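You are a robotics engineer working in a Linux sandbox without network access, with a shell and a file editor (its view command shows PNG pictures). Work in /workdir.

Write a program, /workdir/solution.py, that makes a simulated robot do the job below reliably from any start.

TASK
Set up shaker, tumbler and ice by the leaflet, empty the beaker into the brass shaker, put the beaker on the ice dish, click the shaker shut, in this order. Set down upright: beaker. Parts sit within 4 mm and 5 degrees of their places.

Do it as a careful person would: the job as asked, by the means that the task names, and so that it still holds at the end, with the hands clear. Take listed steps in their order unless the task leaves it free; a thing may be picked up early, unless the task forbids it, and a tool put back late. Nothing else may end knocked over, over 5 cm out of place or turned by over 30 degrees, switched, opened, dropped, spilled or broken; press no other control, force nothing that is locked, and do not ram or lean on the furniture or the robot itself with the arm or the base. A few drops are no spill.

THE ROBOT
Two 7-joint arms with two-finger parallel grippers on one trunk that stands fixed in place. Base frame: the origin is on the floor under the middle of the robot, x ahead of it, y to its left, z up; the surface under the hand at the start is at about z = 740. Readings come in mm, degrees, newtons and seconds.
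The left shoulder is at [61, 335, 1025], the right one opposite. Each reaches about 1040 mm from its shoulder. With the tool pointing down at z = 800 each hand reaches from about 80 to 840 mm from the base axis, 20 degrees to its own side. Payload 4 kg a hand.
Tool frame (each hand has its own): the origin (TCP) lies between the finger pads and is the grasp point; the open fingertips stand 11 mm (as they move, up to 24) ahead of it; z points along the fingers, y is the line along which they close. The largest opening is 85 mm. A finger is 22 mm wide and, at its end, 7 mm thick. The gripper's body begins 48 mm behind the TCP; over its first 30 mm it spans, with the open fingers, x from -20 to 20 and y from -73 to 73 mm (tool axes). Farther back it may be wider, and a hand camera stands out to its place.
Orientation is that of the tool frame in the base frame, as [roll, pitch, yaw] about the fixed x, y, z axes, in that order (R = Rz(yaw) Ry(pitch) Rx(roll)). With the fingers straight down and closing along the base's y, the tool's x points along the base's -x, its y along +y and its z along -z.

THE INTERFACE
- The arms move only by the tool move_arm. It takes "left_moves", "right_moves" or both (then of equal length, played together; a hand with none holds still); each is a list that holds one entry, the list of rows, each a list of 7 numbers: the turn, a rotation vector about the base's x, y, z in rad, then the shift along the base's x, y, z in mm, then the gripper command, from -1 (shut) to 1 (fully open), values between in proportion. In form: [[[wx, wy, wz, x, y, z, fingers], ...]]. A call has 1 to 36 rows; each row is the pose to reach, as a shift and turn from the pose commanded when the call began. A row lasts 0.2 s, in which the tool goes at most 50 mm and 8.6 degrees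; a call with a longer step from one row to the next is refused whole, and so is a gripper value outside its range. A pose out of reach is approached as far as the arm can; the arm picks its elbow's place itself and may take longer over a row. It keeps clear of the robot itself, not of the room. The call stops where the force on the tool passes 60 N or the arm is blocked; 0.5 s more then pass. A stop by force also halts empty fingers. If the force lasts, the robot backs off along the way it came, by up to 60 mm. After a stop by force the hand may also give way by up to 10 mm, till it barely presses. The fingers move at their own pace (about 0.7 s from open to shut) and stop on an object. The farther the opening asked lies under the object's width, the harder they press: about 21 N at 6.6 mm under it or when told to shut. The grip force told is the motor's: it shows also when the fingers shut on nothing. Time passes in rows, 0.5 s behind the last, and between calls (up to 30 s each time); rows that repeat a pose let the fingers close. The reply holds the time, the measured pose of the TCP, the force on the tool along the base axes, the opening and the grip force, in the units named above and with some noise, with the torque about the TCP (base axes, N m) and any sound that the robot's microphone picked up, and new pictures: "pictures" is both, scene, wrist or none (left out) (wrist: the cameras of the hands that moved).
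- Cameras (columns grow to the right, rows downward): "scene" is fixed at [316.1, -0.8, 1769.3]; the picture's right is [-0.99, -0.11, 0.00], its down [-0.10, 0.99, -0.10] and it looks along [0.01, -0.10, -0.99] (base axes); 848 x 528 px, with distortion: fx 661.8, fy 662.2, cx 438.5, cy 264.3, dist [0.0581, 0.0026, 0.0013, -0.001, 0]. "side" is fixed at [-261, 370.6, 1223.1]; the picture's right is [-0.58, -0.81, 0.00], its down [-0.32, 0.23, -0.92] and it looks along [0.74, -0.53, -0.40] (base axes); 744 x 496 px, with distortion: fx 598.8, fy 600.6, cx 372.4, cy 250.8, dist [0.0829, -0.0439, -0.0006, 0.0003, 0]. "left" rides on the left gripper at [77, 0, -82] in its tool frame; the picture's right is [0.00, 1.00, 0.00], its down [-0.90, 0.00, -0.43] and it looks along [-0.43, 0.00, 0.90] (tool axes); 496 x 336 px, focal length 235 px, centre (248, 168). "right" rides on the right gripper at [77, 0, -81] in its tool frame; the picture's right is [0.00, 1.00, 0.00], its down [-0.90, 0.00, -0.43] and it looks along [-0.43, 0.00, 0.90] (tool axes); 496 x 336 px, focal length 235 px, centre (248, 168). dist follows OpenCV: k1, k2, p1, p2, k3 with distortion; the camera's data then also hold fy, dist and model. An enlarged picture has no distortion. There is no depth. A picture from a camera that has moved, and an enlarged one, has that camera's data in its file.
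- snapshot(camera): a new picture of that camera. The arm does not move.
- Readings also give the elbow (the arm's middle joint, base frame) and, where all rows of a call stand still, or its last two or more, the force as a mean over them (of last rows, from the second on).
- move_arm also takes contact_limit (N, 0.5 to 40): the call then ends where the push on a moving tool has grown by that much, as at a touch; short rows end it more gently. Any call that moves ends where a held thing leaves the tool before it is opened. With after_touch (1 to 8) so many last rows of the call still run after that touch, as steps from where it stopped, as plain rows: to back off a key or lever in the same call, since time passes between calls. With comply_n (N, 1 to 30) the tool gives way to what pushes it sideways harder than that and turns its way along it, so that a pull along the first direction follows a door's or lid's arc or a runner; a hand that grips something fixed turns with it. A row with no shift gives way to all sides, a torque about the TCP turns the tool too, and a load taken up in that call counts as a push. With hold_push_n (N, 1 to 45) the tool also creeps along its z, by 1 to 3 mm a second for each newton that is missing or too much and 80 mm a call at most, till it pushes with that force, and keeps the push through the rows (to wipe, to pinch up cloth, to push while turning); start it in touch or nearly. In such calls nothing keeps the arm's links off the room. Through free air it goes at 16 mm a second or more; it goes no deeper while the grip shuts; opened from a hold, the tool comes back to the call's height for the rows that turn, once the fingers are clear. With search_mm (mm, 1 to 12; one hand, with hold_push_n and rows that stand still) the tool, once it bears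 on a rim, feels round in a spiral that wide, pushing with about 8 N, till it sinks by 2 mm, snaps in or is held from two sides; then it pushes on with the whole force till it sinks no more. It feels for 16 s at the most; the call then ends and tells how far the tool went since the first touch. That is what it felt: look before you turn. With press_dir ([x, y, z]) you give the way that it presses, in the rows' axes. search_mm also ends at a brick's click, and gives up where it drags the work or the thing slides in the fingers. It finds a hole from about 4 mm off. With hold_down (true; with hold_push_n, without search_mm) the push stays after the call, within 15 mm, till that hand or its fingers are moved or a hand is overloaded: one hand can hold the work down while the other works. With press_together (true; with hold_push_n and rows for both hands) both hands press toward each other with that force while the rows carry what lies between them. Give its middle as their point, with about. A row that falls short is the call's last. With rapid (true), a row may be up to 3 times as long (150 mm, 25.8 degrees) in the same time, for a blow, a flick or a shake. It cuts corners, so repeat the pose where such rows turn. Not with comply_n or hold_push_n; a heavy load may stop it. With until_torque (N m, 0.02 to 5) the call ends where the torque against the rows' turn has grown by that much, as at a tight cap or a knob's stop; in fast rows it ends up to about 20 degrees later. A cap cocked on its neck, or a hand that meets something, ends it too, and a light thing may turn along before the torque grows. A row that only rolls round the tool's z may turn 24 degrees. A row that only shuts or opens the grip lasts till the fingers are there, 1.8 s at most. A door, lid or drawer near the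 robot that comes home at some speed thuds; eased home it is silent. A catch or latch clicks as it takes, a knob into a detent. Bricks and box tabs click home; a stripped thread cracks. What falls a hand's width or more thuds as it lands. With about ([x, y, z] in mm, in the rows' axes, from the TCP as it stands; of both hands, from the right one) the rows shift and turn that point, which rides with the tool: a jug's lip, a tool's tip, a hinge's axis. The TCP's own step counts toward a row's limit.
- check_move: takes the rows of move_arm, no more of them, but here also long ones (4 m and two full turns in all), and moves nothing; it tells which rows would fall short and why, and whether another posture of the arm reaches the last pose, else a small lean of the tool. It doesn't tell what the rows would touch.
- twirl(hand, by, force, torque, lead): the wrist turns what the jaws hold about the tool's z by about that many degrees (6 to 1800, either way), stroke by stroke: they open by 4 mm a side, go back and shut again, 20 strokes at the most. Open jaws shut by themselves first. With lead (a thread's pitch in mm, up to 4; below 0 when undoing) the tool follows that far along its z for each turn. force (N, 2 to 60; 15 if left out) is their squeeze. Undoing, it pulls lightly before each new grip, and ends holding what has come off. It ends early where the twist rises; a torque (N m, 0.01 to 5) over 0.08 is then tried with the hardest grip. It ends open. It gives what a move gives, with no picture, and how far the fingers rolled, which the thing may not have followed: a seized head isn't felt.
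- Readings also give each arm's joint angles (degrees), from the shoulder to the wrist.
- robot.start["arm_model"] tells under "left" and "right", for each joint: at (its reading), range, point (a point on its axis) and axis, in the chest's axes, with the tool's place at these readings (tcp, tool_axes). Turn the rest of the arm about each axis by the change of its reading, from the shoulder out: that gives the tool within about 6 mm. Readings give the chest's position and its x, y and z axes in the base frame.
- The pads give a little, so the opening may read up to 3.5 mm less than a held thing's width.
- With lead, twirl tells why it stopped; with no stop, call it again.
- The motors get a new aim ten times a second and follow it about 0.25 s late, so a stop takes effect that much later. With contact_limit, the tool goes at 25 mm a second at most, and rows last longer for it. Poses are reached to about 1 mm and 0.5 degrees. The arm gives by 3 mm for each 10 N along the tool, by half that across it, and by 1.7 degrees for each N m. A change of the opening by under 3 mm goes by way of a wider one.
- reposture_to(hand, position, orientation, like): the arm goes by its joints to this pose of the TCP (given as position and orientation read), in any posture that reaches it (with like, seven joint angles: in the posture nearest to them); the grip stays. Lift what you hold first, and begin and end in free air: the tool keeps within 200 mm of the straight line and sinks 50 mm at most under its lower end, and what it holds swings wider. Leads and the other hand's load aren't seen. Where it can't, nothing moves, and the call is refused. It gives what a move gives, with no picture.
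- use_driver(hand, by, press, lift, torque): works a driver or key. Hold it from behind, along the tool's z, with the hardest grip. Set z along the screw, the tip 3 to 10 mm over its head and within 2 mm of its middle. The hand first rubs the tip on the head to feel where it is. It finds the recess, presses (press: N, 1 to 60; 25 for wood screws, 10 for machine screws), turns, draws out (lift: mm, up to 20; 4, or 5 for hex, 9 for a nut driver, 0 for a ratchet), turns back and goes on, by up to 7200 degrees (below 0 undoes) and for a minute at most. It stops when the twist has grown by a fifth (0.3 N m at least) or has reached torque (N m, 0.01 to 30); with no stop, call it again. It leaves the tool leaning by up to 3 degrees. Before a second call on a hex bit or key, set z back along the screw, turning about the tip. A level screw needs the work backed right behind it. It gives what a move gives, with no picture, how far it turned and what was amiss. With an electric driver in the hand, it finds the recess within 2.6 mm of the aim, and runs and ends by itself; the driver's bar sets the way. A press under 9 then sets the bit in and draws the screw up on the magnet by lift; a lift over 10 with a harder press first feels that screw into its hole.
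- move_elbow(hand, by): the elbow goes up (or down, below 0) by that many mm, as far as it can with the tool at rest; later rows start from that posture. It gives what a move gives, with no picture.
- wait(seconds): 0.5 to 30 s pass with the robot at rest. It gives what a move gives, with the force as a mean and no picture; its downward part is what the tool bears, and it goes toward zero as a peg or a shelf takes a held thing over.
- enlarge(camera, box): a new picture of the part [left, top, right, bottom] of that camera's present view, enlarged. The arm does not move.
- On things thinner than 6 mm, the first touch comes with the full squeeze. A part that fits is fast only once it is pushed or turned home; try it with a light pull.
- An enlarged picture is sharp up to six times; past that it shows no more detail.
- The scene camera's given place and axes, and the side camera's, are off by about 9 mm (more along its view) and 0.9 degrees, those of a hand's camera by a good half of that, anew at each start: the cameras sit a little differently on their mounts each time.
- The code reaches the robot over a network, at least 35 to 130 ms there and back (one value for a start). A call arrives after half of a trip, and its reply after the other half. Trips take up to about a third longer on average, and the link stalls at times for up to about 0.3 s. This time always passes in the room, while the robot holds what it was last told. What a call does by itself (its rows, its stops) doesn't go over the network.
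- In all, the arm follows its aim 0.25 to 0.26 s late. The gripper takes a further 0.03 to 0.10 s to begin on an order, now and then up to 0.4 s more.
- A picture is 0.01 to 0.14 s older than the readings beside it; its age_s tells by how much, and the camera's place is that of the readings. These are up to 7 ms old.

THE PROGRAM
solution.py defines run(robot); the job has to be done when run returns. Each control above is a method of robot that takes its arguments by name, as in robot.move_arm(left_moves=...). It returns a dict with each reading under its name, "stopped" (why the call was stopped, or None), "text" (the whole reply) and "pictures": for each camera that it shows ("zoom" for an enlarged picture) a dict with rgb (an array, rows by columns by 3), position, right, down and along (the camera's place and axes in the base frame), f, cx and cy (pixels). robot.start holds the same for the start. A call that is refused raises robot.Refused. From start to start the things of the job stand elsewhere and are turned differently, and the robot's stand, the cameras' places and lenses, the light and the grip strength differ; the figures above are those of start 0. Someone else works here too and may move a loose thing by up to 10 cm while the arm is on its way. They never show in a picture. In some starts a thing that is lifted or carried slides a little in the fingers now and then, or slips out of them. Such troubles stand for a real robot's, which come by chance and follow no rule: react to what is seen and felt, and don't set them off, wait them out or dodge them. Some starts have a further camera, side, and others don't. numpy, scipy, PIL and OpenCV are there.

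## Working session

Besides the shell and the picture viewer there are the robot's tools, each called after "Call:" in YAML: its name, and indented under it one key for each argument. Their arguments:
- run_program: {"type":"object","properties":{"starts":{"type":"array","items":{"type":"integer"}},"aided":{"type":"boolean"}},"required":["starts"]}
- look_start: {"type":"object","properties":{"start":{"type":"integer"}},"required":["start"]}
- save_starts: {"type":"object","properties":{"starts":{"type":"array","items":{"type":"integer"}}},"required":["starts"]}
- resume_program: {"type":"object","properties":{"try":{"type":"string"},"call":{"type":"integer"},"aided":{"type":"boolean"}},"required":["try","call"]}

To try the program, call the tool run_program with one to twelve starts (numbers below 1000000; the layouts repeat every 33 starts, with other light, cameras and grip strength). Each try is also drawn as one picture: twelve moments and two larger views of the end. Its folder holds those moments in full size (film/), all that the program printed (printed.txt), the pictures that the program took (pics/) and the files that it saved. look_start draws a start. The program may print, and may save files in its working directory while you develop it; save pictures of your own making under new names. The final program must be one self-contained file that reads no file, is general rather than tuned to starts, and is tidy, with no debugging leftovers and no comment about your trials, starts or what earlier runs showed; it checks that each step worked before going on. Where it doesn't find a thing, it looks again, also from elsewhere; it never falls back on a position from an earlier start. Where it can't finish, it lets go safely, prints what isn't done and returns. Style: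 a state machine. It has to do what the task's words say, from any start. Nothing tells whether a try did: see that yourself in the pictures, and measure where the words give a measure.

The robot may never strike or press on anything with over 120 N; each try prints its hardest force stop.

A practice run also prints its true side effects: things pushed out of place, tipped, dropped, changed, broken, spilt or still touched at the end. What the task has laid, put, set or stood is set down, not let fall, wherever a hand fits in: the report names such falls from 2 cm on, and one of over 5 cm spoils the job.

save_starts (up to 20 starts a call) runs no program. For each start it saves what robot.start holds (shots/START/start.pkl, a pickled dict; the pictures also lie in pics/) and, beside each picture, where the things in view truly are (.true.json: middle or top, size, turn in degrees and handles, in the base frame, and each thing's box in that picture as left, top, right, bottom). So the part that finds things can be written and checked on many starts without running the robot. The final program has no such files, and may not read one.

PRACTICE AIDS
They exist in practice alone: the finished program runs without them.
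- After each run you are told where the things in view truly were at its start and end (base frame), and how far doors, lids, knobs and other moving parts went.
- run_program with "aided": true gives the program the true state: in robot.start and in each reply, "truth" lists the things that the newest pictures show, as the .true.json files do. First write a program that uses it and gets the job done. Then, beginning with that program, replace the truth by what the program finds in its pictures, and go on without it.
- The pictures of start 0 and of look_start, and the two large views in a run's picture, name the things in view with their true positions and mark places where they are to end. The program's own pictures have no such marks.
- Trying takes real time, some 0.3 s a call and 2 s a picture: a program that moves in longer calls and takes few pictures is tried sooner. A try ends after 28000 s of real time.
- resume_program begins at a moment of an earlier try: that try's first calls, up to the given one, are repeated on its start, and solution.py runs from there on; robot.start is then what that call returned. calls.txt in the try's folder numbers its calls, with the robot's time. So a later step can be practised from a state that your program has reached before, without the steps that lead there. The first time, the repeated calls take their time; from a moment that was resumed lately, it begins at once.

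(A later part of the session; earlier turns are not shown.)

```bash
cd /workdir && ls runs/058_start412 runs/058_start412/pics | head -150; cat runs/058_start412/calls.txt | head -5
```

```text
runs/058_start412:
calls.txt
film
film.png
pics
printed.txt
solution.py

runs/058_start412/pics:
000_left.json
000_left.png
000_right.json
000_right.png
000_scene.json
000_scene.png
000_side.json
000_side.png
013_zoom.json
013_zoom.png
014_zoom.json
014_zoom.png
015_zoom.json
015_zoom.png
016_zoom.json
016_zoom.png
019_zoom.json
019_zoom.png
020_zoom.json
020_zoom.png
021_zoom.json
021_zoom.png
023_zoom.json
023_zoom.png
026_zoom.json
026_zoom.png
027_zoom.json
027_zoom.png
028_zoom.json
028_zoom.png
029_zoom.json
029_zoom.png
033_zoom.json
033_zoom.png
034_zoom.json
034_zoom.png
035_zoom.json
035_zoom.png
036_zoom.json
036_zoom.png
039_zoom.json
039_zoom.png
040_zoom.json
040_zoom.png
041_zoom.json
041_zoom.png
042_zoom.json
042_zoom.png
046_zoom.json
046_zoom.png
047_zoom.json
047_zoom.png
048_zoom.json
048_zoom.png
049_zoom.json
049_zoom.png
055_zoom.json
055_zoom.png
056_zoom.json
056_zoom.png
057_zoom.json
057_zoom.png
058_zoom.json
058_zoom.png
062_zoom.json
062_zoom.png
063_zoom.json
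063_zoom.png
064_zoom.json
064_zoom.png
065_zoom.json
065_zoom.png
068_zoom.json
068_zoom.png
069_zoom.json
069_zoom.png
070_zoom.json
070_zoom.png
071_zoom.json
071_zoom.png
075_zoom.json
075_zoom.png
076_zoom.json
076_zoom.png
077_zoom.json
077_zoom.png
078_zoom.json
078_zoom.png
081_zoom.json
081_zoom.png
082_zoom.json
082_zoom.png
083_zoom.json
083_zoom.png
084_zoom.json
084_zoom.png
088_zoom.json
088_zoom.png
089_zoom.json
089_zoom.png
090_zoom.json
090_zoom.png
091_zoom.json
091_zoom.png
095_zoom.json
095_zoom.png
098_zoom.json
098_zoom.png
102_zoom.json
102_zoom.png
109_zoom.json
109_zoom.png
115_zoom.json
115_zoom.png
118_zoom.json
118_zoom.png
119_zoom.json
119_zoom.png
129_zoom.json
129_zoom.png
133_zoom.json
133_zoom.png
137_zoom.json
137_zoom.png
139_zoom.json
139_zoom.png
144_zoom.json
144_zoom.png
148_zoom.json
148_zoom.png
149_zoom.json
149_zoom.png
158_zoom.json
158_zoom.png
161_zoom.json
161_zoom.png
164_zoom.json
164_zoom.png
170_zoom.json
170_zoom.png
173_zoom.json
1 1.4 s check_move
2 3.0 s move_arm
3 11.5 s reposture_to
4 11.6 s check_move
5 12.6 s move_arm

Beaker goal follows the dish (centre of its floor). Truth 'yaw' of a tilted shaker is not its axis azimuth. Shaker inside is dark grey.
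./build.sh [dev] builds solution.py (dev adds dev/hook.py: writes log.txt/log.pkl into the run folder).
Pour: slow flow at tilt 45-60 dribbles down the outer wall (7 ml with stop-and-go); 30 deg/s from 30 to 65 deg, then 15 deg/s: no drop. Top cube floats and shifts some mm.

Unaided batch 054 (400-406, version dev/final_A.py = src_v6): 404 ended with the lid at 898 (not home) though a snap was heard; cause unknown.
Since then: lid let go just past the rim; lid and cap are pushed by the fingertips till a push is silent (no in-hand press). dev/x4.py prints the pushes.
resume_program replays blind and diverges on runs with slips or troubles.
```

View /workdir/runs/058_start412/film.png

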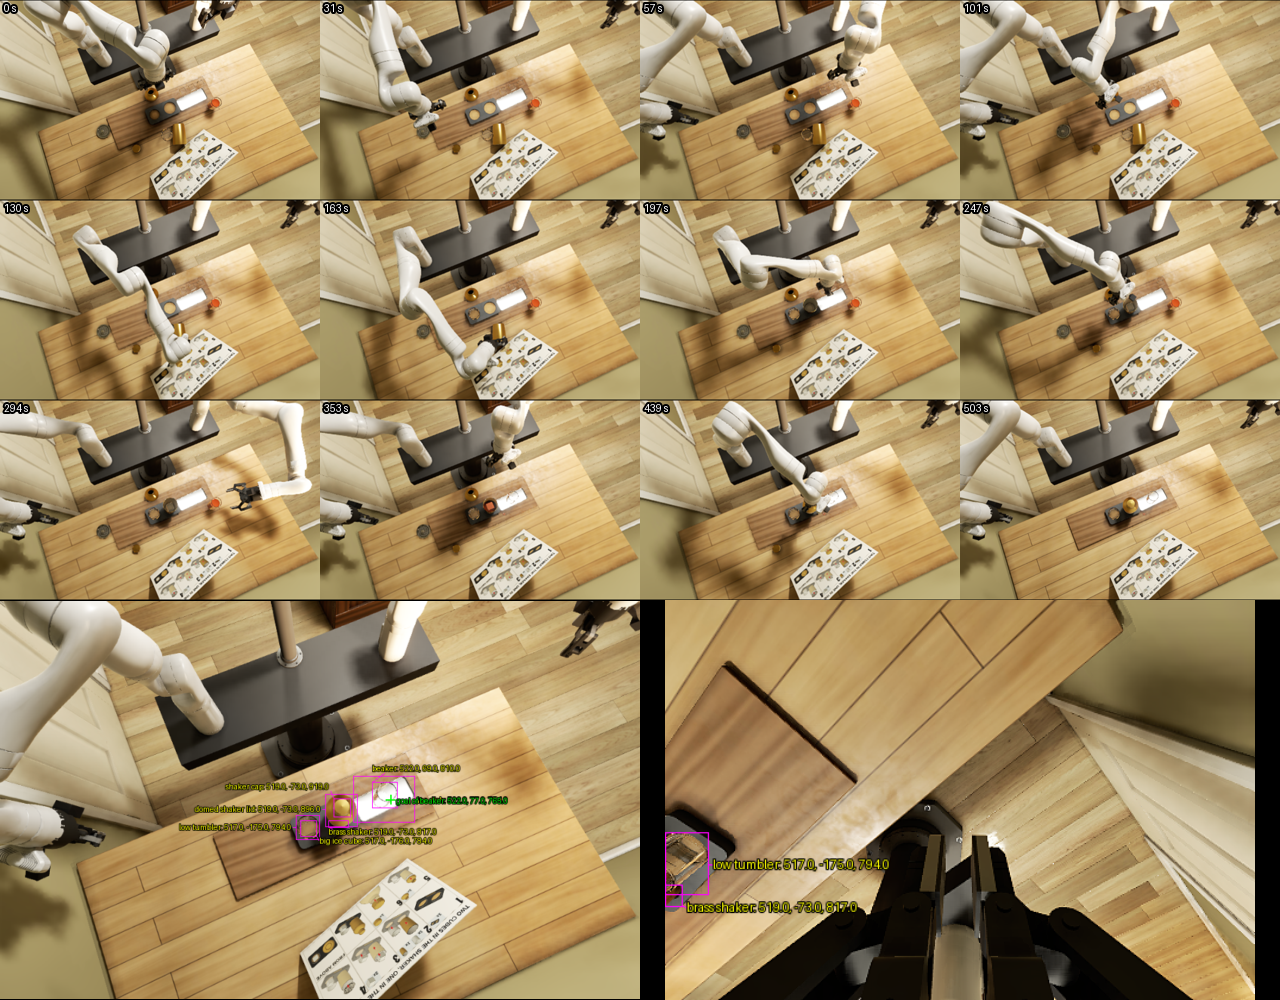

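```bash
cd /workdir && cat runs/058_start412/calls.txt | sed -n 205,290p | awk '{printf "%s | ", $0} END {print ""}'; ls dev; cat dev/lib.py; cat src/20_view.py
```

```text
205 271.1 s check_move | 206 273.8 s move_arm | 207 273.9 s enlarge | 208 274.6 s enlarge | 209 274.9 s check_move | 210 277.4 s move_arm | 211 277.4 s enlarge | 212 277.7 s check_move | 213 281.0 s move_arm | 214 281.1 s enlarge | 215 283.9 s check_move | 216 288.6 s move_arm | 217 288.7 s check_move | 218 293.9 s move_arm | 219 293.9 s enlarge | 220 294.9 s move_arm | 221 295.0 s enlarge | 222 295.8 s move_arm | 223 298.6 s move_arm | 224 300.3 s move_arm | 225 301.8 s move_arm | 226 301.9 s enlarge | 227 303.3 s check_move | 228 303.5 s check_move | 229 308.1 s move_arm | 230 308.1 s enlarge | 231 308.4 s check_move | 232 311.4 s move_arm | 233 319.2 s move_arm | 234 321.7 s move_arm | 235 327.7 s move_arm | 236 327.8 s enlarge | 237 328.1 s enlarge | 238 328.8 s check_move | 239 331.2 s move_arm | 240 331.2 s enlarge | 241 331.5 s enlarge | 242 333.3 s move_arm | 243 334.5 s move_arm | 244 337.0 s move_arm | 245 338.2 s move_arm | 246 340.1 s move_arm | 247 343.9 s move_arm | 248 353.0 s reposture_to | 249 353.2 s check_move | 250 354.8 s move_arm | 251 354.8 s enlarge | 252 355.1 s check_move | 253 358.6 s move_arm | 254 358.7 s enlarge | 255 360.0 s check_move | 256 364.4 s move_arm | 257 364.6 s check_move | 258 366.1 s move_arm | 259 367.9 s move_arm | 260 370.4 s move_elbow | 261 371.8 s move_arm | 262 371.8 s enlarge | 263 372.9 s move_arm | 264 375.8 s move_arm | 265 377.0 s move_arm | 266 378.5 s move_arm | 267 378.6 s enlarge | 268 379.2 s check_move | 269 383.5 s move_arm | 270 383.5 s enlarge | 271 383.9 s enlarge | 272 386.5 s move_arm | 273 387.6 s move_arm | 274 390.7 s move_arm | 275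 391.7 s move_arm | 276 393.6 s move_arm | 277 393.9 s check_move | 278 395.8 s move_arm | 279 395.9 s enlarge | 280 396.2 s check_move | 281 400.1 s move_arm | 282 400.1 s enlarge | 283 401.9 s check_move | 284 403.7 s move_arm | 285 403.7 s enlarge | 286 404.7 s move_arm | 287 407.6 s move_arm | 288 408.8 s move_arm | 289 410.3 s move_arm | 290 410.4 s enlarge | 
base.py
calls.py
ed.py
final_A.py
final_B.py
hook.py
lib.py
mkp.py
res.py
show.py
sum.py
t1.py
t10.py
t11.py
t12.py
t13.py
t14.py
t15.py
t16.py
t17.py
t18.py
t19.py
t2.py
t20.py
t21.py
t22.py
t23.py
t24.py
t25.py
t26.py
t27.py
t28.py
t28b.py
t29.py
t3.py
t30.py
t31.py
t32.py
t33.py
t34.py
t35.py
t36.py
t37.py
t38.py
t39.py
t4.py
t40.py
t41.py
t42.py
t43.py
t44.py
t45.py
t46.py
t47.py
t5.py
t50.py
t51.py
t52.py
t53.py
t54.py
t55.py
t56.py
t57.py
t58.py
t59.py
t6.py
t60.py
t61.py
t62.py
t63.py
t64.py
t7.py
t8.py
t9.py
t_kin.py
tr.py
u1.py
u10.py
u11.py
u12.py
u13.py
u14.py
u15.py
u16.py
u17.py
u18.py
u19.py
u2.py
u20.py
u21.py
u22.py
u23.py
u24.py
u25.py
u26.py
u27.py
u28.py
u29.py
u3.py
u30.py
u31.py
u32.py
u33.py
u34.py
u35.py
u36.py
u4.py
u5.py
u50.py
u51.py
u52.py
u53.py
u6.py
u7.py
u8.py
u9.py
x1.py
x2.py
x3.py
x4.py
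xb.py
xd.py
xl.py
xp.py
xq.py
xr.py
xs.py
import pickle,glob,time,sys,os
for _f in sorted(glob.glob('/workdir/src/*.py')): exec(compile(open(_f).read(),_f,'exec'))
np.set_printoptions(precision=2,suppress=True,linewidth=170)
def load(path):
    d=pickle.load(open(path,'rb'))
    for p in d['pics']: p['rgb']=cv2.imdecode(p['png'],1)[:,:,::-1].copy()
    return d
def draw(view,shape,pose,im=None,col=(0,255,0),sc=1):
    if im is None: im=cv2.resize(view.rgb[:,:,::-1],None,fx=sc,fy=sc,interpolation=cv2.INTER_CUBIC)
    P,T=shape.outline(pose.local(view.camera.p))
    for u in view.project(pose(P))[0]:
        u=(u+.5)*sc-.5
        if abs(u).max()<5000: cv2.circle(im,tuple(int(a) for a in np.round(u*16)),12,col,-1,cv2.LINE_AA,4)
    return im
def mont(ims,n,out='v/a.png'):
    H=max(i.shape[0] for i in ims);W=max(i.shape[1] for i in ims)
    ims=[cv2.copyMakeBorder(i,0,H-i.shape[0],0,W-i.shape[1],0) for i in ims]
    while len(ims)%n: ims.append(ims[0]*0)
    cv2.imwrite(out,np.vstack([np.hstack(ims[i:i+n]) for i in range(0,len(ims),n)]))

def stitch(tiles):
    p=dict(tiles[0]); p['rgb']=np.hstack([np.vstack([tiles[0]['rgb'],tiles[1]['rgb']]),np.vstack([tiles[2]['rgb'],tiles[3]['rgb']])]); return p
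KIND={'brass shaker':'shaker','low tumbler':'tumbler','big ice cube':'cube','beaker':'beaker','ice dish':'dish','strainer insert':'strainer','domed shaker lid':'lid','shaker cap':'cap','slate stand':'stand','leaflet':'leaflet','shaker board':'board'}
def prepare(s):
    d=load(f'data/s{s}.pkl'); st=Pose(*d['stand0']) if 'stand0' in d else Pose([518,-70,770],turn(UP,90)); st=st.at_height(750)
    views=[];ice=[]
    for side in HANDS:
        m=Pose();V=[];raw=[]
        for i in range(6):
            p=stitch([p for p in d['pics'] if p['tag']==f'tile{i}' and p.get('side')==side]); v=View(p,m); v.hidden=finger_mask(v,Pose(*p['tool']),p['width'],7); V.append(v); raw.append(p)
        st,sc=fit_mount(SHAPES['stand'],st,V)
        for v,p in zip(V,raw): v.hidden=finger_mask(v,Pose(*p['tool']),p['width'],2.5)
        views+=V
        for p in d['pics']:
            if p.get('side')==side and p['tag'][:-1]=='ice':
                v=View(p,m); v.hidden=finger_mask(v,Pose(*p['tool']),p['width'],2.5); ice.append(v)
    T={}
    for t in d['truth']:
        if not any(np.linalg.norm(np.array(t['centre'])-u['centre'])<5 for u in T.get(KIND[t['name']],[])): T.setdefault(KIND[t['name']],[]).append(t)
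    return st,views,ice,T
def crop(v,things,r,size=240):
    u,z=v.project(things[0].centre); h=v.f*r/z
    if not v.shows(u): return None
    sc=size/(2*h); M=np.array([[sc,0,size/2-sc*u[0]],[0,sc,size/2-sc*u[1]]]); im=cv2.warpAffine(v.rgb[:,:,::-1],M,(size,size),flags=cv2.INTER_CUBIC)
    for t in things:
      P,_=t.shape.outline(t.pose.local(v.camera.p)); U=v.project(t.pose(P))[0]
      for w in U[v.shows(U)]: cv2.circle(im,tuple(int(a) for a in np.round((M@[*w,1])*16)),10,(0,255,0),-1,cv2.LINE_AA,4)
    return im

import io,zlib
def loads(data):
    class U(pickle.Unpickler):
        def persistent_load(s,i):
            return None if i=='robot' else globals()[i[2:]] if i[0]=='c' else STEPS[int(i[2:])] if i[0]=='s' else SHAPES[i[2:]] if i[0]=='h' else np.zeros(*eval(i[2:]))
    return U(io.BytesIO(zlib.decompress(data))).load()
class Run:
    """All enlarged pictures of a run, with tool pose, truth and the state they were taken in."""
    def __init__(s,name):
        s.name=name; L=pickle.load(open(f'/workdir/runs/{name}/log.pkl','rb')); s.L=L; s.ck=L.get('ck',[])
        files=sorted(glob.glob(f'/workdir/runs/{name}/pics/*_zoom.png'),key=lambda f:int(f.split('/')[-1].split('_')[0])); s.shots=[]; last=dict(L['start'])
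        for i,(n,k,r) in enumerate(L['log']):
            if isinstance(r,str): continue
            last.update(r)
            if n=='enlarge' and k['camera'] in HANDS:
                side=k['camera']; ck=[c for c in s.ck if c[0]<=i]
                s.shots.append(dict(call=i+1,side=side,file=files[len(s.shots)] if len(s.shots)<len(files) else None,pic=r['pictures']['zoom'],box=k['box'],truth=r.get('truth',[]),width=last[side+'_grip_width'],
                    tool=Pose(last[side+'_position'],Rotation.from_euler('xyz',last[side+'_orientation'],degrees=True).as_matrix()),ck=ck[-1] if ck else None,state=ck[-1][1] if ck else 'survey'))
        s.job=loads(s.ck[0][3]) if s.ck else None
        s.mount={a:getattr(s.job,a).mount for a in HANDS} if s.job else {a:Pose() for a in HANDS}
    def picture(s,shot): return dict(shot['pic'],rgb=cv2.imread(shot['file'])[:,:,::-1].copy())
    def view(s,shot,margin=2.5):
        v=View(s.picture(shot),s.mount[shot['side']]); v.hidden=finger_mask(v,shot['tool'],shot['width'],margin); return v
    def wide(s,four,margin=7):
        P=[s.picture(a) for a in four]; p=dict(P[0],rgb=np.vstack([np.hstack([P[0]['rgb'],P[1]['rgb']]),np.hstack([P[2]['rgb'],P[3]['rgb']])]))
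        v=View(p,s.mount[four[0]['side']]); v.hidden=finger_mask(v,four[0]['tool'],four[0]['width'],margin); v.shot=four[0]; return v
    def survey(s,side):
        A=[a for a in s.shots if a['side']==side][:24]; return [s.wide(A[i:i+4]) for i in range(0,24,4)]
def true_of(shot,kind,near):
    T=[t for t in shot['truth'] if KIND.get(t['name'])==kind]
    return min(T,key=lambda t:np.linalg.norm(np.array(t['centre'])-near)) if T else None
def held_view(d):
    v=View(d['pic'],Pose(*d['mount'])); tool=Pose(*d['tool']); v.hidden=finger_mask(v,tool,d['width'],2.5); v.told=tool.inverse()@v.told
    return v,Pose(*d['grip']).inverse(),tool.local(np.array(d['truth']['centre'],float))
BETWEEN_PADS=[4, 0.3, 4, 0.5, 5, 0.5]
# ---------------------------------------------------------------- pictures

class View:
    """A picture free of distortion, with its camera's data."""

    def __init__(self, picture, mount=None, hidden=None):
        self.rgb = picture["rgb"]
        self.f, self.centre = float(picture["f"]), np.array([picture["cx"], picture["cy"]], float) - 0.5
        axes = np.column_stack([picture[name] for name in ("right", "down", "along")])
        self.told = Pose(picture["position"], Rotation.from_matrix(axes).as_matrix())
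        self.mount = mount or Pose()
        self.hidden = hidden
        self._slopes = {}

    @property
    def camera(self):
        return self.told @ self.mount

    def project(self, points):
        """Pixels and depths of the points."""
        q = self.camera.local(points)
        depth = np.maximum(q[..., 2], 1e-3)
        return self.centre + self.f * q[..., :2] / depth[..., None], depth

    def shows(self, pixels, border=3, masked=True):
        height, width = self.rgb.shape[:2]
        inside = (pixels > border).all(-1) & (pixels < (width - 1 - border, height - 1 - border)).all(-1)
        if masked and self.hidden is not None:
            at = np.where(inside[..., None], pixels, 0).astype(int)
            inside &= ~self.hidden[at[..., 1], at[..., 0]]
        return inside

    def colours(self, points):
        """Which of the points the picture shows, and the colours there."""
        pixels = self.project(points)[0]
        shown = self.shows(pixels)
        at = np.round(pixels[shown]).astype(int)
        return shown, self.rgb[at[:, 1], at[:, 0]].astype(float)

    def slopes(self, by_warmth):
        """How the colour changes at each pixel; or just its warmth, in which shadows and gleams make no edges."""
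        if by_warmth not in self._slopes:
            image = np.dstack([60 * np.exp(np.clip(warmth(self.rgb), 0.03, 0.25) / 0.25)] * 3) if by_warmth else self.rgb
            self._slopes[by_warmth] = colour_slopes(image, 0.8)
        return self._slopes[by_warmth]

    def plan(self, grid, z):
        """The picture as a map of the level plane at height z, and where that map is valid."""
        camera = self.camera
        K = np.array([[self.f, 0, self.centre[0]], [0, self.f, self.centre[1]], [0, 0, 1]])
        onto = np.column_stack([[grid.step, 0, 0], [0, grid.step, 0], np.append(grid.low, z) - camera.p])
        H = K @ camera.R.T @ onto
        free = np.ones(self.rgb.shape[:2], np.uint8) if self.hidden is None else (~self.hidden).astype(np.uint8)
        warped = cv2.warpPerspective(self.rgb, H, grid.size, flags=cv2.INTER_LINEAR | cv2.WARP_INVERSE_MAP,
                                     borderMode=cv2.BORDER_REPLICATE)
        valid = cv2.warpPerspective(free, H, grid.size, flags=cv2.INTER_NEAREST | cv2.WARP_INVERSE_MAP)
        ahead = H[2, 0] * np.arange(grid.size[0]) + H[2, 1] * np.arange(grid.size[1])[:, None] + H[2, 2] > 0
        return warped, (valid > 0) & ahead


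class Grid:
    """A level raster; its columns run along x and its rows along y."""

    def __init__(self, low, high, step):
        self.low, self.step = np.array(low[:2], float), step
        self.size = tuple(int(n) + 1 for n in (np.array(high[:2]) - self.low) / step)

    def place(self, row, column, z):
        return np.array([*(self.low + self.step * np.array([column, row])), z])

    def points(self, z):
        rows, columns = np.mgrid[:self.size[1], :self.size[0]] * self.step
        return np.dstack([columns + self.low[0], rows + self.low[1], np.full(rows.shape, z)])


def colour_slopes(rgb, blur):
    """At each pixel the sums of dx dx, dx dy and dy dy over the colours."""
    image = cv2.GaussianBlur(np.log(rgb.astype(np.float32) + 25), (0, 0), blur)
    dx, dy = (cv2.Scharr(image, -1, *order, scale=1 / 32) for order in ((1, 0), (0, 1)))
    ones = np.ones((1, 3), np.float32)
    return cv2.merge([cv2.transform(a * b, ones) for a, b in ((dx, dx), (dx, dy), (dy, dy))])


def edge_strength(slopes, nx, ny):
    """How much more the colour changes across the direction (nx, ny) than along it."""
    xx, xy, yy = slopes[..., 0], slopes[..., 1], slopes[..., 2]
    across = np.maximum(nx * nx * xx + 2 * nx * ny * xy + ny * ny * yy, 0)
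    return np.sqrt(across) - np.sqrt(np.maximum(xx + yy - across, 0))


def warmth(rgb):
    """Near 0 for grey things and larger for wood and brass."""
    rgb = np.asarray(rgb, np.float32)
    return (rgb[..., 0] - rgb[..., 2]) / (rgb[..., 0] + rgb[..., 2] + 20)


def brassiness(rgb):
    """From 0 for wood and grey things to 1 for brass."""
    rgb = np.asarray(rgb, np.float32)
    yellow = (rgb[..., 1] - rgb[..., 2]) / (rgb[..., 1] + rgb[..., 2] + 12)
    return np.clip((yellow - 0.31) / 0.15, 0, 1)


def redness(rgb):
    """Larger for the drink than for anything else."""
    rgb = np.asarray(rgb, np.float32)
    return (rgb[..., 0] + rgb[..., 2] - 2 * rgb[..., 1]) / (rgb.sum(-1) + 40)


def peaks(score, count, apart):
    """The highest cells of a map, each some cells apart from the others."""
    score, found = score.astype(np.float32), []
    for _ in range(count):
        row, column = np.unravel_index(np.argmax(score), score.shape)
        found.append((float(score[row, column]), row, column))
        score[max(0, row - apart):row + apart + 1, max(0, column - apart):column + apart + 1] = -np.inf
    return found


# ---------------------------------------------------------------- fitting outlines to edges

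class Edges:
    """The picture edges that lie near a shape's outline, as distances in mm across it."""

    KEPT = 5

    def __init__(self, shape, pose, views, reach, others=()):
        parts = [self.search(shape, pose, view, k, reach, others) for k, view in enumerate(views)]
        parts = [part for part in parts if part]
        self.count = sum(len(part[0]) for part in parts)
        if parts:
            self.points, self.normals, self.offsets, self.strengths, self.grain, self.view = (
                np.concatenate(a) for a in zip(*parts))

    def search(self, shape, pose, view, number, reach, others):
        camera = view.camera
        pixel, depth = view.project(pose(shape.middle))
        if not view.shows(pixel, -view.f * (shape.radius + shape.height) / depth, masked=False):
            return None
        points, tangents = shape.outline(pose.local(camera.p))
        points, tangents = pose(points), tangents @ pose.R.T
        pixels, depth = view.project(points)
        keep = view.shows(pixels) & (depth > 30)
        for other in others:
            keep[keep] = ~other.hides(points[keep], camera.p)
        if keep.sum() < 4:
            return None
        points, tangents, pixels, depth = (a[keep] for a in (points, tangents, pixels, depth))
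        normals = unit(np.cross(points - camera.p, tangents))
        flat = (normals @ camera.R)[:, :2]
        grain = depth / view.f * np.linalg.norm(flat, axis=1)
        flat = unit(flat).astype(np.float32)
        span = int(np.clip(reach / np.median(grain), 3, 150)) + 1
        path = pixels[:, None] + np.arange(-span, span + 1)[:, None] * flat[:, None]
        slopes = cv2.remap(view.slopes(shape.by_warmth), path.astype(np.float32), None, cv2.INTER_LINEAR)
        strength = np.maximum(edge_strength(slopes, flat[:, :1], flat[:, 1:]), 0) * view.shows(path, 1)
        before, here, after = strength[:, :-2], strength[:, 1:-1], strength[:, 2:]
        tops = np.where((here > before) & (here >= after), here, 0)
        where = np.arange(1 - span, span) + 0.5 * (before - after) / np.minimum(before - 2 * here + after, -1e-9)
        best = np.argsort(-tops / (1 + (where / span) ** 2), axis=1)[:, :self.KEPT]
        tops, where = np.take_along_axis(tops, best, 1), np.take_along_axis(where, best, 1)
        offsets = np.where(tops > 0, where, 1e3) * grain[:, None]
        strengths = tops ** 2 / (tops ** 2 + shape.contrast ** 2)
        return points, normals, offsets, strengths, grain, np.full(len(points), number)

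    def levers(self, about):
        """How far a shift and a turn about that point carry each point across the outline."""
        return np.hstack([self.normals, np.cross(self.points - about, self.normals)])

    def match(self, moved, slack):
        width = np.hypot(slack, 0.7 * self.grain)
        return self.strengths * np.exp(-0.5 * ((self.offsets - moved[..., None]) / width[:, None]) ** 2), width

    def settle(self, levers, starts, stiffness, slacks, rest=0.0):
        """From each start, the small move that lays the outline best onto edges; gives the best one."""
        moves = np.array(starts, float)
        for slack in slacks:
            for _ in range(3):
                fit, width = self.match(moves @ levers.T, slack)
                total = fit.sum(2)
                goal = (fit * self.offsets).sum(2) / (total + 1e-9)
                weighted = (total / (total + 0.15) / width ** 2)[:, :, None] * levers
                moves = np.linalg.solve(levers.T @ weighted + np.diag(stiffness),
                                        ((goal[:, None] @ weighted)[:, 0] + stiffness * rest)[..., None])[..., 0]
        merit = self.match(moves @ levers.T, slacks[-1])[0].max(2).sum(1)
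        return moves[np.argmax(merit - 0.1 * (moves - rest) ** 2 @ stiffness)]

    def score(self, doubt=0.0):
        """From 0 to 1, how well edges lie on the points; doubt counts as so many points with no edge."""
        if not self.count:
            return 0.0
        return float(self.match(np.zeros(self.count), 0.4)[0].max(1).sum() / (self.count + doubt))


def fit_pose(shape, pose, views, reach, others=(), freedom=None):
    """Fits a pose that is off by up to reach; gives it with the share of its outline that is seen.

    freedom holds how far the pose is expected to shift along, and turn about, the base's axes.
    """
    freedom = np.array(freedom if freedom is not None else [30, 30, 30, 30, 30, 30], float)
    freedom[3:] = np.radians(freedom[3:])
    spread = np.minimum(freedom, 0.5 * reach / np.array([1, 1, 1] + [1.5 * shape.radius] * 3))
    starts = np.vstack([np.zeros(6), np.random.default_rng(0).normal(size=(11, 6)) * spread])
    done = np.zeros(6)
    for width, slacks in ((1.5 * reach, (reach / 3, reach / 6)), (reach / 2 + 1, (reach / 6, 0.7)), (2, (0.5, 0.3))):
        edges = Edges(shape, pose, views, width, others)
        if edges.count < 12:
            return pose, 0.0
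        middle = pose(shape.middle)
        move = edges.settle(edges.levers(middle), starts, 1 / freedom ** 2, slacks, -done)
        pose = pose.turned(Rotation.from_rotvec(move[3:]).as_matrix(), middle).shifted(move[:3])
        done, starts = done + move, np.zeros((1, 6))
    return pose, Edges(shape, pose, views, 2, others).score(0.4 * min(shape.radius, 45) * len(views) ** 0.5)


def best_fit(fits):
    return max(fits, key=lambda fit: fit[1])


def fit_mount(shape, pose, views):
    """Corrects the mount that the views share, by a thing that stands level; gives its pose and fit."""
    mount = views[0].mount
    stiffness = 1 / np.array([20, 20, 1e-3, 1e-5, 1e-5, 0.2, 6, 6, 6, 0.012, 0.012, 0.012]) ** 2
    spread = np.array([8, 8, 0, 0, 0, 0.04, 4, 4, 4, 0.008, 0.008, 0.008])
    starts = np.vstack([np.zeros(12), np.random.default_rng(0).normal(size=(24, 12)) * spread])
    for reach, slacks in ((24, (5, 3, 2)), (5, (2, 1, 0.6)), (2, (0.5, 0.3)), (1.5, (0.3, 0.15))):
        edges = Edges(shape, pose, views, reach)
        if edges.count < 60:
            return pose, 0.0
        by_camera = np.zeros((edges.count, 6))
        for k, view in enumerate(views):
            levers = -edges.levers(view.camera.p)[edges.view == k]
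            by_camera[edges.view == k] = np.hstack([levers[:, :3] @ view.camera.R, levers[:, 3:] @ view.camera.R])
        rest = np.concatenate([np.zeros(6), -mount.p, -rotvec(mount.R)])
        move = edges.settle(np.hstack([edges.levers(pose.p), by_camera]), starts, stiffness, slacks, rest)
        starts = np.zeros((1, 12))
        pose = pose.turned(Rotation.from_rotvec(move[3:6]).as_matrix(), pose.p).shifted(move[:3])
        moved = mount @ Pose(move[6:9], Rotation.from_rotvec(move[9:]).as_matrix())
        mount.p, mount.R = moved.p, moved.R
    return pose, Edges(shape, pose, views, 2).score()
```

```bash
cd /workdir && cat src/30_shapes.py
```

```text
# ---------------------------------------------------------------- shapes
# A shape's origin is the middle of its foot. Its outline, as seen from an eye in its own frame,
# is a set of points with their tangents; its distance is below zero inside it.

def circle(radius, z, count=None, x=0.0):
    count = count or int(max(16, radius * 1.5))
    a = (np.arange(count) + 0.5) * 2 * np.pi / count
    return (np.column_stack([x + radius * np.cos(a), radius * np.sin(a), np.full(count, z)]),
            np.column_stack([-np.sin(a), np.cos(a), np.zeros(count)]))


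def stroke(start, end, spacing=4.0):
    start, end = np.array(start, float), np.array(end, float)
    count = int(np.linalg.norm(end - start) / spacing) + 2
    return np.linspace(start, end, count), np.tile(unit(end - start), (count, 1))


def joined(lines):
    return np.vstack([line[0] for line in lines]), np.vstack([line[1] for line in lines])


def only(line, keep):
    return line[0][keep], line[1][keep]


def oblong(half_x, half_y, corner, z, corner_points=12):
    """A level rounded oblong, run anticlockwise."""
    x, y = half_x - corner, half_y - corner
    points, tangents = circle(corner, z, corner_points)
    corners = (points + np.sign(points) * [x, y, 0], tangents)
    return joined([corners, stroke([half_x, -y, z], [half_x, y, z]), stroke([x, half_y, z], [-x, half_y, z]),
                   stroke([-half_x, y, z], [-half_x, -y, z]), stroke([-x, -half_y, z], [x, -half_y, z])])


def facing(line, eye):
    """How far the eye stands on the outer side of each point of a level, anticlockwise line."""
    return ((eye - line[0]) * np.cross(line[1], UP)).sum(1)


class Shape:
    """Its edges are of about that contrast, in colour or in warmth alone; a clear one hides nothing."""

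    contrast, by_warmth, clear = 0.04, False, False


class Block(Shape):
    """A shape that fills a box."""

    def __init__(self, length, width, height):
        self.half = np.array([length, width, height]) / 2
        self.height, self.middle = height, UP * height / 2
        self.radius = float(np.hypot(length, width) / 2)

    def distance(self, points):
        out = np.abs(points - self.middle) - self.half
        return np.linalg.norm(np.maximum(out, 0), axis=-1) + np.minimum(out.max(-1), 0)

    def top(self, points):
        """The height of its upper face at the points' x and y."""
        return np.where((np.abs(points[..., :2]) < self.half[:2]).all(-1), self.height, -1e3)

    def skin(self):
        """Points on its surface, the lowest first."""
        return self.middle + self.half * [(x, y, z) for z in (-1, 0, 1) for x in (-1, 0, 1) for y in (-1, 0, 1)]


class Wall(Block):
    """The wall at the table's right end; it is never in the way of a look."""

    clear = True
    FROM_STAND = 720.0


class Stand(Block):
    """The slate stand; its wells are given by their place along it and their radius."""

    WELLS = {"shaker": (48.0, 36.0), "tumbler": (-54.0, 31.8)}
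    FLOOR = 7.8

    def outline(self, eye):
        rim = oblong(100, 50, 13, 18.5)
        lines = [only(rim, facing(rim, eye) < 0)]
        for x, radius in self.WELLS.values():
            lip, floor = circle(radius + 0.7, 18.3, x=x), circle(radius, self.FLOOR - 0.3, x=x)
            lines += [only(lip, facing(lip, eye) > 0.08 * eye[2]), only(floor, facing(floor, eye) < -0.05 * eye[2])]
        return joined(lines)


class Dish(Block):
    """The shiny dish shows best where its steel ends and the wood begins."""

    contrast, by_warmth = 0.1, True
    FLOOR = 4.0

    def outline(self, eye):
        return oblong(95.5, 39.5, 14.5, 7.2)

    def top(self, points):
        return np.where((np.abs(points[..., :2]) < self.half[:2] - 4).all(-1), self.FLOOR, super().top(points))


class Cube(Block):
    contrast, clear = 0.02, True

    def outline(self, eye):
        seen, lines = eye - self.middle, []
        for along, a, b in ((0, 1, 2), (1, 2, 0), (2, 0, 1)):
            for sa, sb in ((1, 1), (1, -1), (-1, 1), (-1, -1)):
                if sa * seen[a] > 18.5 or sb * seen[b] > 18.5:
                    mid = self.middle + 17.7 * (sa * np.eye(3)[a] + sb * np.eye(3)[b])
                    lines.append(stroke(mid - 14 * np.eye(3)[along], mid + 14 * np.eye(3)[along], 3))
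        return joined(lines) if lines else (np.zeros((0, 3)), np.zeros((0, 3)))


class CubeFromAbove(Cube):
    """Its rounded corners tell it from a cube that shows through it."""

    contrast = 0.05

    def outline(self, eye):
        return oblong(18.5, 18.5, 3, 34, 20)


class CubeEdge(Cube):
    """One edge of its top."""

    LINE = stroke([17.7, -14, 36.2], [17.7, 14, 36.2], 3.3)

    def outline(self, eye):
        return self.LINE


class Leaflet(Shape):
    """The card on its easel; its origin is the middle of its lower edge, and it leans back along x."""

    radius, height = 290.0, 265.0
    SLOPE = np.array([153.0, 0.0, 265.0])
    middle = SLOPE / 4

    def outline(self, eye):
        side = np.array([0, 210.0, 0])
        return joined([stroke(-side, side, 6)] + [stroke(s * side, s * side + self.SLOPE / 2, 6) for s in (1, -1)])

    def distance(self, points):
        x, y, z = np.moveaxis(points, -1, 0)
        out = np.stack([points @ unit([-self.SLOPE[2], 0, self.SLOPE[0]]), np.abs(y) - 210, z - 265, x - 200], -1)
        return np.linalg.norm(np.maximum(out, 0), axis=-1) + np.minimum(out.max(-1), 0)


class Round(Shape):
    """A body of revolution, by its profile of (radius, height) and the rings that show as edges.

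    With a bead, its one ring is the middle of a round rim of that radius. Rings of the radii in under show from below.
    """

    def __init__(self, profile, rings, bead=0.0, clear=False, under=()):
        self.profile, self.rings, self.bead, self.clear = np.array(profile, float), rings, bead, clear
        self.under = [(radius, 0) for radius in under]
        self.contrast = 0.03 if clear else 0.04
        self.radius, self.height = self.profile.max(0)
        self.middle = UP * self.height / 2
        steps = np.diff(self.profile, axis=0)
        self.normals = np.vstack([[0, -1], unit(np.column_stack([steps[:, 1], -steps[:, 0]])), [0, 1]])

    def radius_at(self, z):
        return np.interp(z, self.profile[:, 1], self.profile[:, 0])

    def skin(self):
        """Points on its surface, the lowest first."""
        heights = np.union1d(self.profile[:, 1], np.arange(0, self.height, 12))
        return np.vstack([circle(self.radius_at(z), z, 16)[0] for z in heights])

    def near_side(self, eye):
        """Points on that part of its outer wall which the eye sees."""
        points = []
        for a, b, normal in zip(self.profile, self.profile[1:], self.normals[1:]):
            for radius, z in np.linspace(a, b, int(np.linalg.norm(b - a) / 6) + 2)[1:-1]:
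                ring = circle(radius, z, 16)
                square = facing(ring, eye) * normal[0] + (eye[2] - z) * normal[1]
                points.append(ring[0][square > 0.15 * np.linalg.norm(eye)])
        return np.vstack(points)

    def outline(self, eye):
        rings = ([] if self.bead else self.rings) + (self.under if eye[2] < 0 else [])
        lines = [circle(*ring) for ring in rings]
        for k, corner in enumerate(self.profile[:-1]):
            if tuple(corner) not in rings:
                ring = circle(*corner)
                out, up = facing(ring, eye), eye[2] - corner[1]
                below, above = (out * n[0] + up * n[1] for n in self.normals[k:k + 2])
                lines.append(only(ring, below * above < 0))
        for a, b, normal in zip(self.profile, self.profile[1:], self.normals[1:]):
            if normal[0] > 0.3 and b[1] - a[1] > 4:
                cosine = (a[0] - normal[1] / normal[0] * (eye[2] - a[1])) / max(np.hypot(*eye[:2]), 1e-6)
                for side in (1, -1) if abs(cosine) < 0.95 else ():
                    out = level(azimuth_of(eye) + side * np.degrees(np.arccos(cosine)))
                    line = stroke(a[0] * out + a[1] * UP, b[0] * out + b[1] * UP)
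                    lines.append(only(line, slice(1, -1)))
        points, tangents = joined(lines)
        ray = points[:, None] + np.geomspace(1.5, 110, 16)[:, None] * unit(eye - points)[:, None]
        z = ray[..., 2]
        inside = (np.hypot(ray[..., 0], ray[..., 1]) < self.radius_at(z) - 0.5) & (z > 0.2) & (z < self.height - 0.2)
        lines = [only((points, tangents), ~inside.any(1))]
        if self.bead:
            points, tangents = circle(*self.rings[0])
            across = self.bead * unit(np.cross(points - eye, tangents))
            under = (eye[2] < self.height) & (facing((points, tangents), eye) < 0)
            lines += [only((points + side * across, tangents), ~under) for side in (1, -1)]
        return joined(lines)

    def distance(self, points):
        r, z = np.hypot(points[..., 0], points[..., 1]), points[..., 2]
        corners = np.vstack([[0, 0], self.profile, [0, self.height]])
        here, least = np.stack([r, z], -1), np.inf
        for a, b in zip(corners, corners[1:]):
            part = np.clip((here - a) @ (b - a) / ((b - a) @ (b - a)), 0, 1)
            least = np.minimum(least, np.linalg.norm(here - a - part[..., None] * (b - a), axis=-1))
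        return np.where((r < self.radius_at(z)) & (z > 0) & (z < self.height), -least, least)


SHAPES = {
    "unseen": Block(1100, 800, 140),
    "wall": Wall(3000, 100, 2500),
    "board": Block(660, 210, 10),
    "stand": Stand(200, 100, 20),
    "dish": Dish(190, 78, 9),
    "cube": Cube(37, 37, 37),
    "leaflet": Leaflet(),
    "shaker": Round([(33.4, 0), (35.0, 3), (41.5, 117.3)], [(40.5, 116.4)], bead=0.55),
    "tumbler": Round([(29.5, 0), (32.8, 71.5)], [(31.8, 70.4)], bead=1.1, clear=True, under=[29.5]),
    "beaker": Round([(26.3, 0), (28.8, 111.3)], [(27.8, 110)], bead=1.05, clear=True),
    "strainer": Round([(36, 0), (37.5, 7), (41.1, 7.5), (41.1, 8.4), (5, 8.8), (5, 14), (8, 14.5), (7.6, 26.4), (6.5, 27)],
                      [(41.1, 8.4), (35.4, 8.7), (7.6, 26.4)], under=[36]),
    "lid": Round([(43.4, 0), (43.4, 10.4), (39.8, 20), (32, 31), (19.8, 41), (19.8, 58)], [(19.15, 57.8)],
                 bead=0.6, under=[43.4, 42]),
    "cap": Round([(22.3, 0), (22.3, 19.9), (19.9, 23.6), (1, 23.7)], [(22.3, 19.9), (19.9, 23.6)], under=[22.3, 20.2]),
}
# From close by, the tumbler shows best by the dark bands just within its rim and its foot.
CLOSE_SHAPES = {**SHAPES, "tumbler": Round([(28, 0), (29.5, 1.5), (32.8, 71.5)], [(31, 70.8)], bead=0.9, clear=True)}


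class Thing:
    """Something on the table, where it was last seen."""

    def __init__(self, kind, pose, score=1.0):
        self.kind, self.shape, self.pose, self.score = kind, SHAPES[kind], pose, score
        self.size = float(np.hypot(self.shape.radius, self.shape.height / 2))

    @property
    def centre(self):
        return self.pose(self.shape.middle)

    def distance(self, points):
        return self.shape.distance(self.pose.local(points))

    def top(self, points):
        """The height of its upper face over or under the points."""
        local = self.pose.local(points)
        return self.pose(np.column_stack([local[:, :2], self.shape.top(local)]))[:, 2]

    def hides(self, points, eye):
        """Which of the points it keeps the eye from seeing."""
        rays = unit(eye - points)
        nearest = ((self.centre - points) * rays).sum(1)
        hidden = np.linalg.norm(points + np.maximum(nearest, 0)[:, None] * rays - self.centre, axis=1) < self.size
        if hidden.any():
            along = np.maximum(nearest[hidden, None] + np.linspace(-self.size, self.size, 11), 3)
            probes = points[hidden, None] + along[..., None] * rays[hidden, None]
            hidden[hidden] = (self.distance(probes) < -0.5).any(1)
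        return hidden


# ---------------------------------------------------------------- the hand's shape, in the tool frame

def fingertip(opening):
    """How far the fingertips stand ahead of the TCP."""
    return float(np.sqrt(57 ** 2 - (opening / 2 - 6.2) ** 2) - 33)


def finger_parts(opening):
    """Pad, backing, joint and links of a finger on the +y side: a half width in x and corners (y, z)."""
    y, z = opening / 2, fingertip(opening)
    knuckle = np.array([np.interp(opening, [0, 37, 85], [58, 68, 73]), np.interp(opening, [0, 37, 85], [-68, -76, -90])])
    return [(11, [(y, z), (y + 7, z), (y + 7, z - 40), (y, z - 40)]),
            (11, [(y + 7, z - 6), (y + 13.5, z - 7), (y + 13.5, z - 39), (y + 7, z - 39)]),
            (13.5, [(y + 13.5, z - 39), (y + 30, z - 46), (y + 31, z - 55), (y + 13.5, z - 56)]),
            (13.5, [(y + 31, z - 50), tuple(knuckle), tuple(knuckle - [13, 4]), (y + 18, z - 56)]),
            (19.5, [(y + 1, z - 43), (y + 13, z - 41), (19, -85), (7, -85)]),
            (20, [(0, -55), (24, -55), (38, -85), (0, -85)])]


def finger_mask(view, tool, opening, margin):
    """The pixels of a hand's view that its own fingers cover."""
    mask = np.zeros(view.rgb.shape[:2], np.uint8)
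    for half, corners in finger_parts(opening):
        for side in (1, -1):
            points = np.array([[x, side * (y + dy), z + dz] for y, z in corners for x in (-half - margin, half + margin)
                               for dy in (-margin, margin) for dz in (-margin, margin)])
            pixels, depth = view.project(tool(points))
            pixels = np.clip(pixels[depth > 5], -2e4, 2e4).astype(np.int32)
            cv2.fillConvexPoly(mask, cv2.convexHull(pixels), 1)
    return mask > 0


def hand_body(opening):
    """Balls that fill the hand and the wrist, as centres and radii."""
    balls = []
    for half, corners in finger_parts(opening):
        for a, b in zip(corners, corners[1:] + corners[:1]):
            for y, z in np.linspace(a, b, int(np.hypot(a[0] - b[0], a[1] - b[1]) / 9) + 1, endpoint=False):
                balls += [(x, side * y, z, 0) for x in (-half, 0, half) for side in (1, -1)]
    balls += [(0, 0, -112, 40), (0, 0, -145, 45), (0, 0, -185, 47), (0, 0, -230, 47), (0, 0, -275, 50), (0, 0, -315, 55)]
    balls += [(82 + x, y, -93 + x / 2, 18) for x in (-12, 12) for y in (-12, 12)] + [(55, 0, -125, 18)]
    balls += [(60, y, -185, 28) for y in (-25, 0, 25)] + [(-45, 0, -150, 28)]
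    balls = np.array(balls, float)
    return balls[:, :3], balls[:, 3]
```

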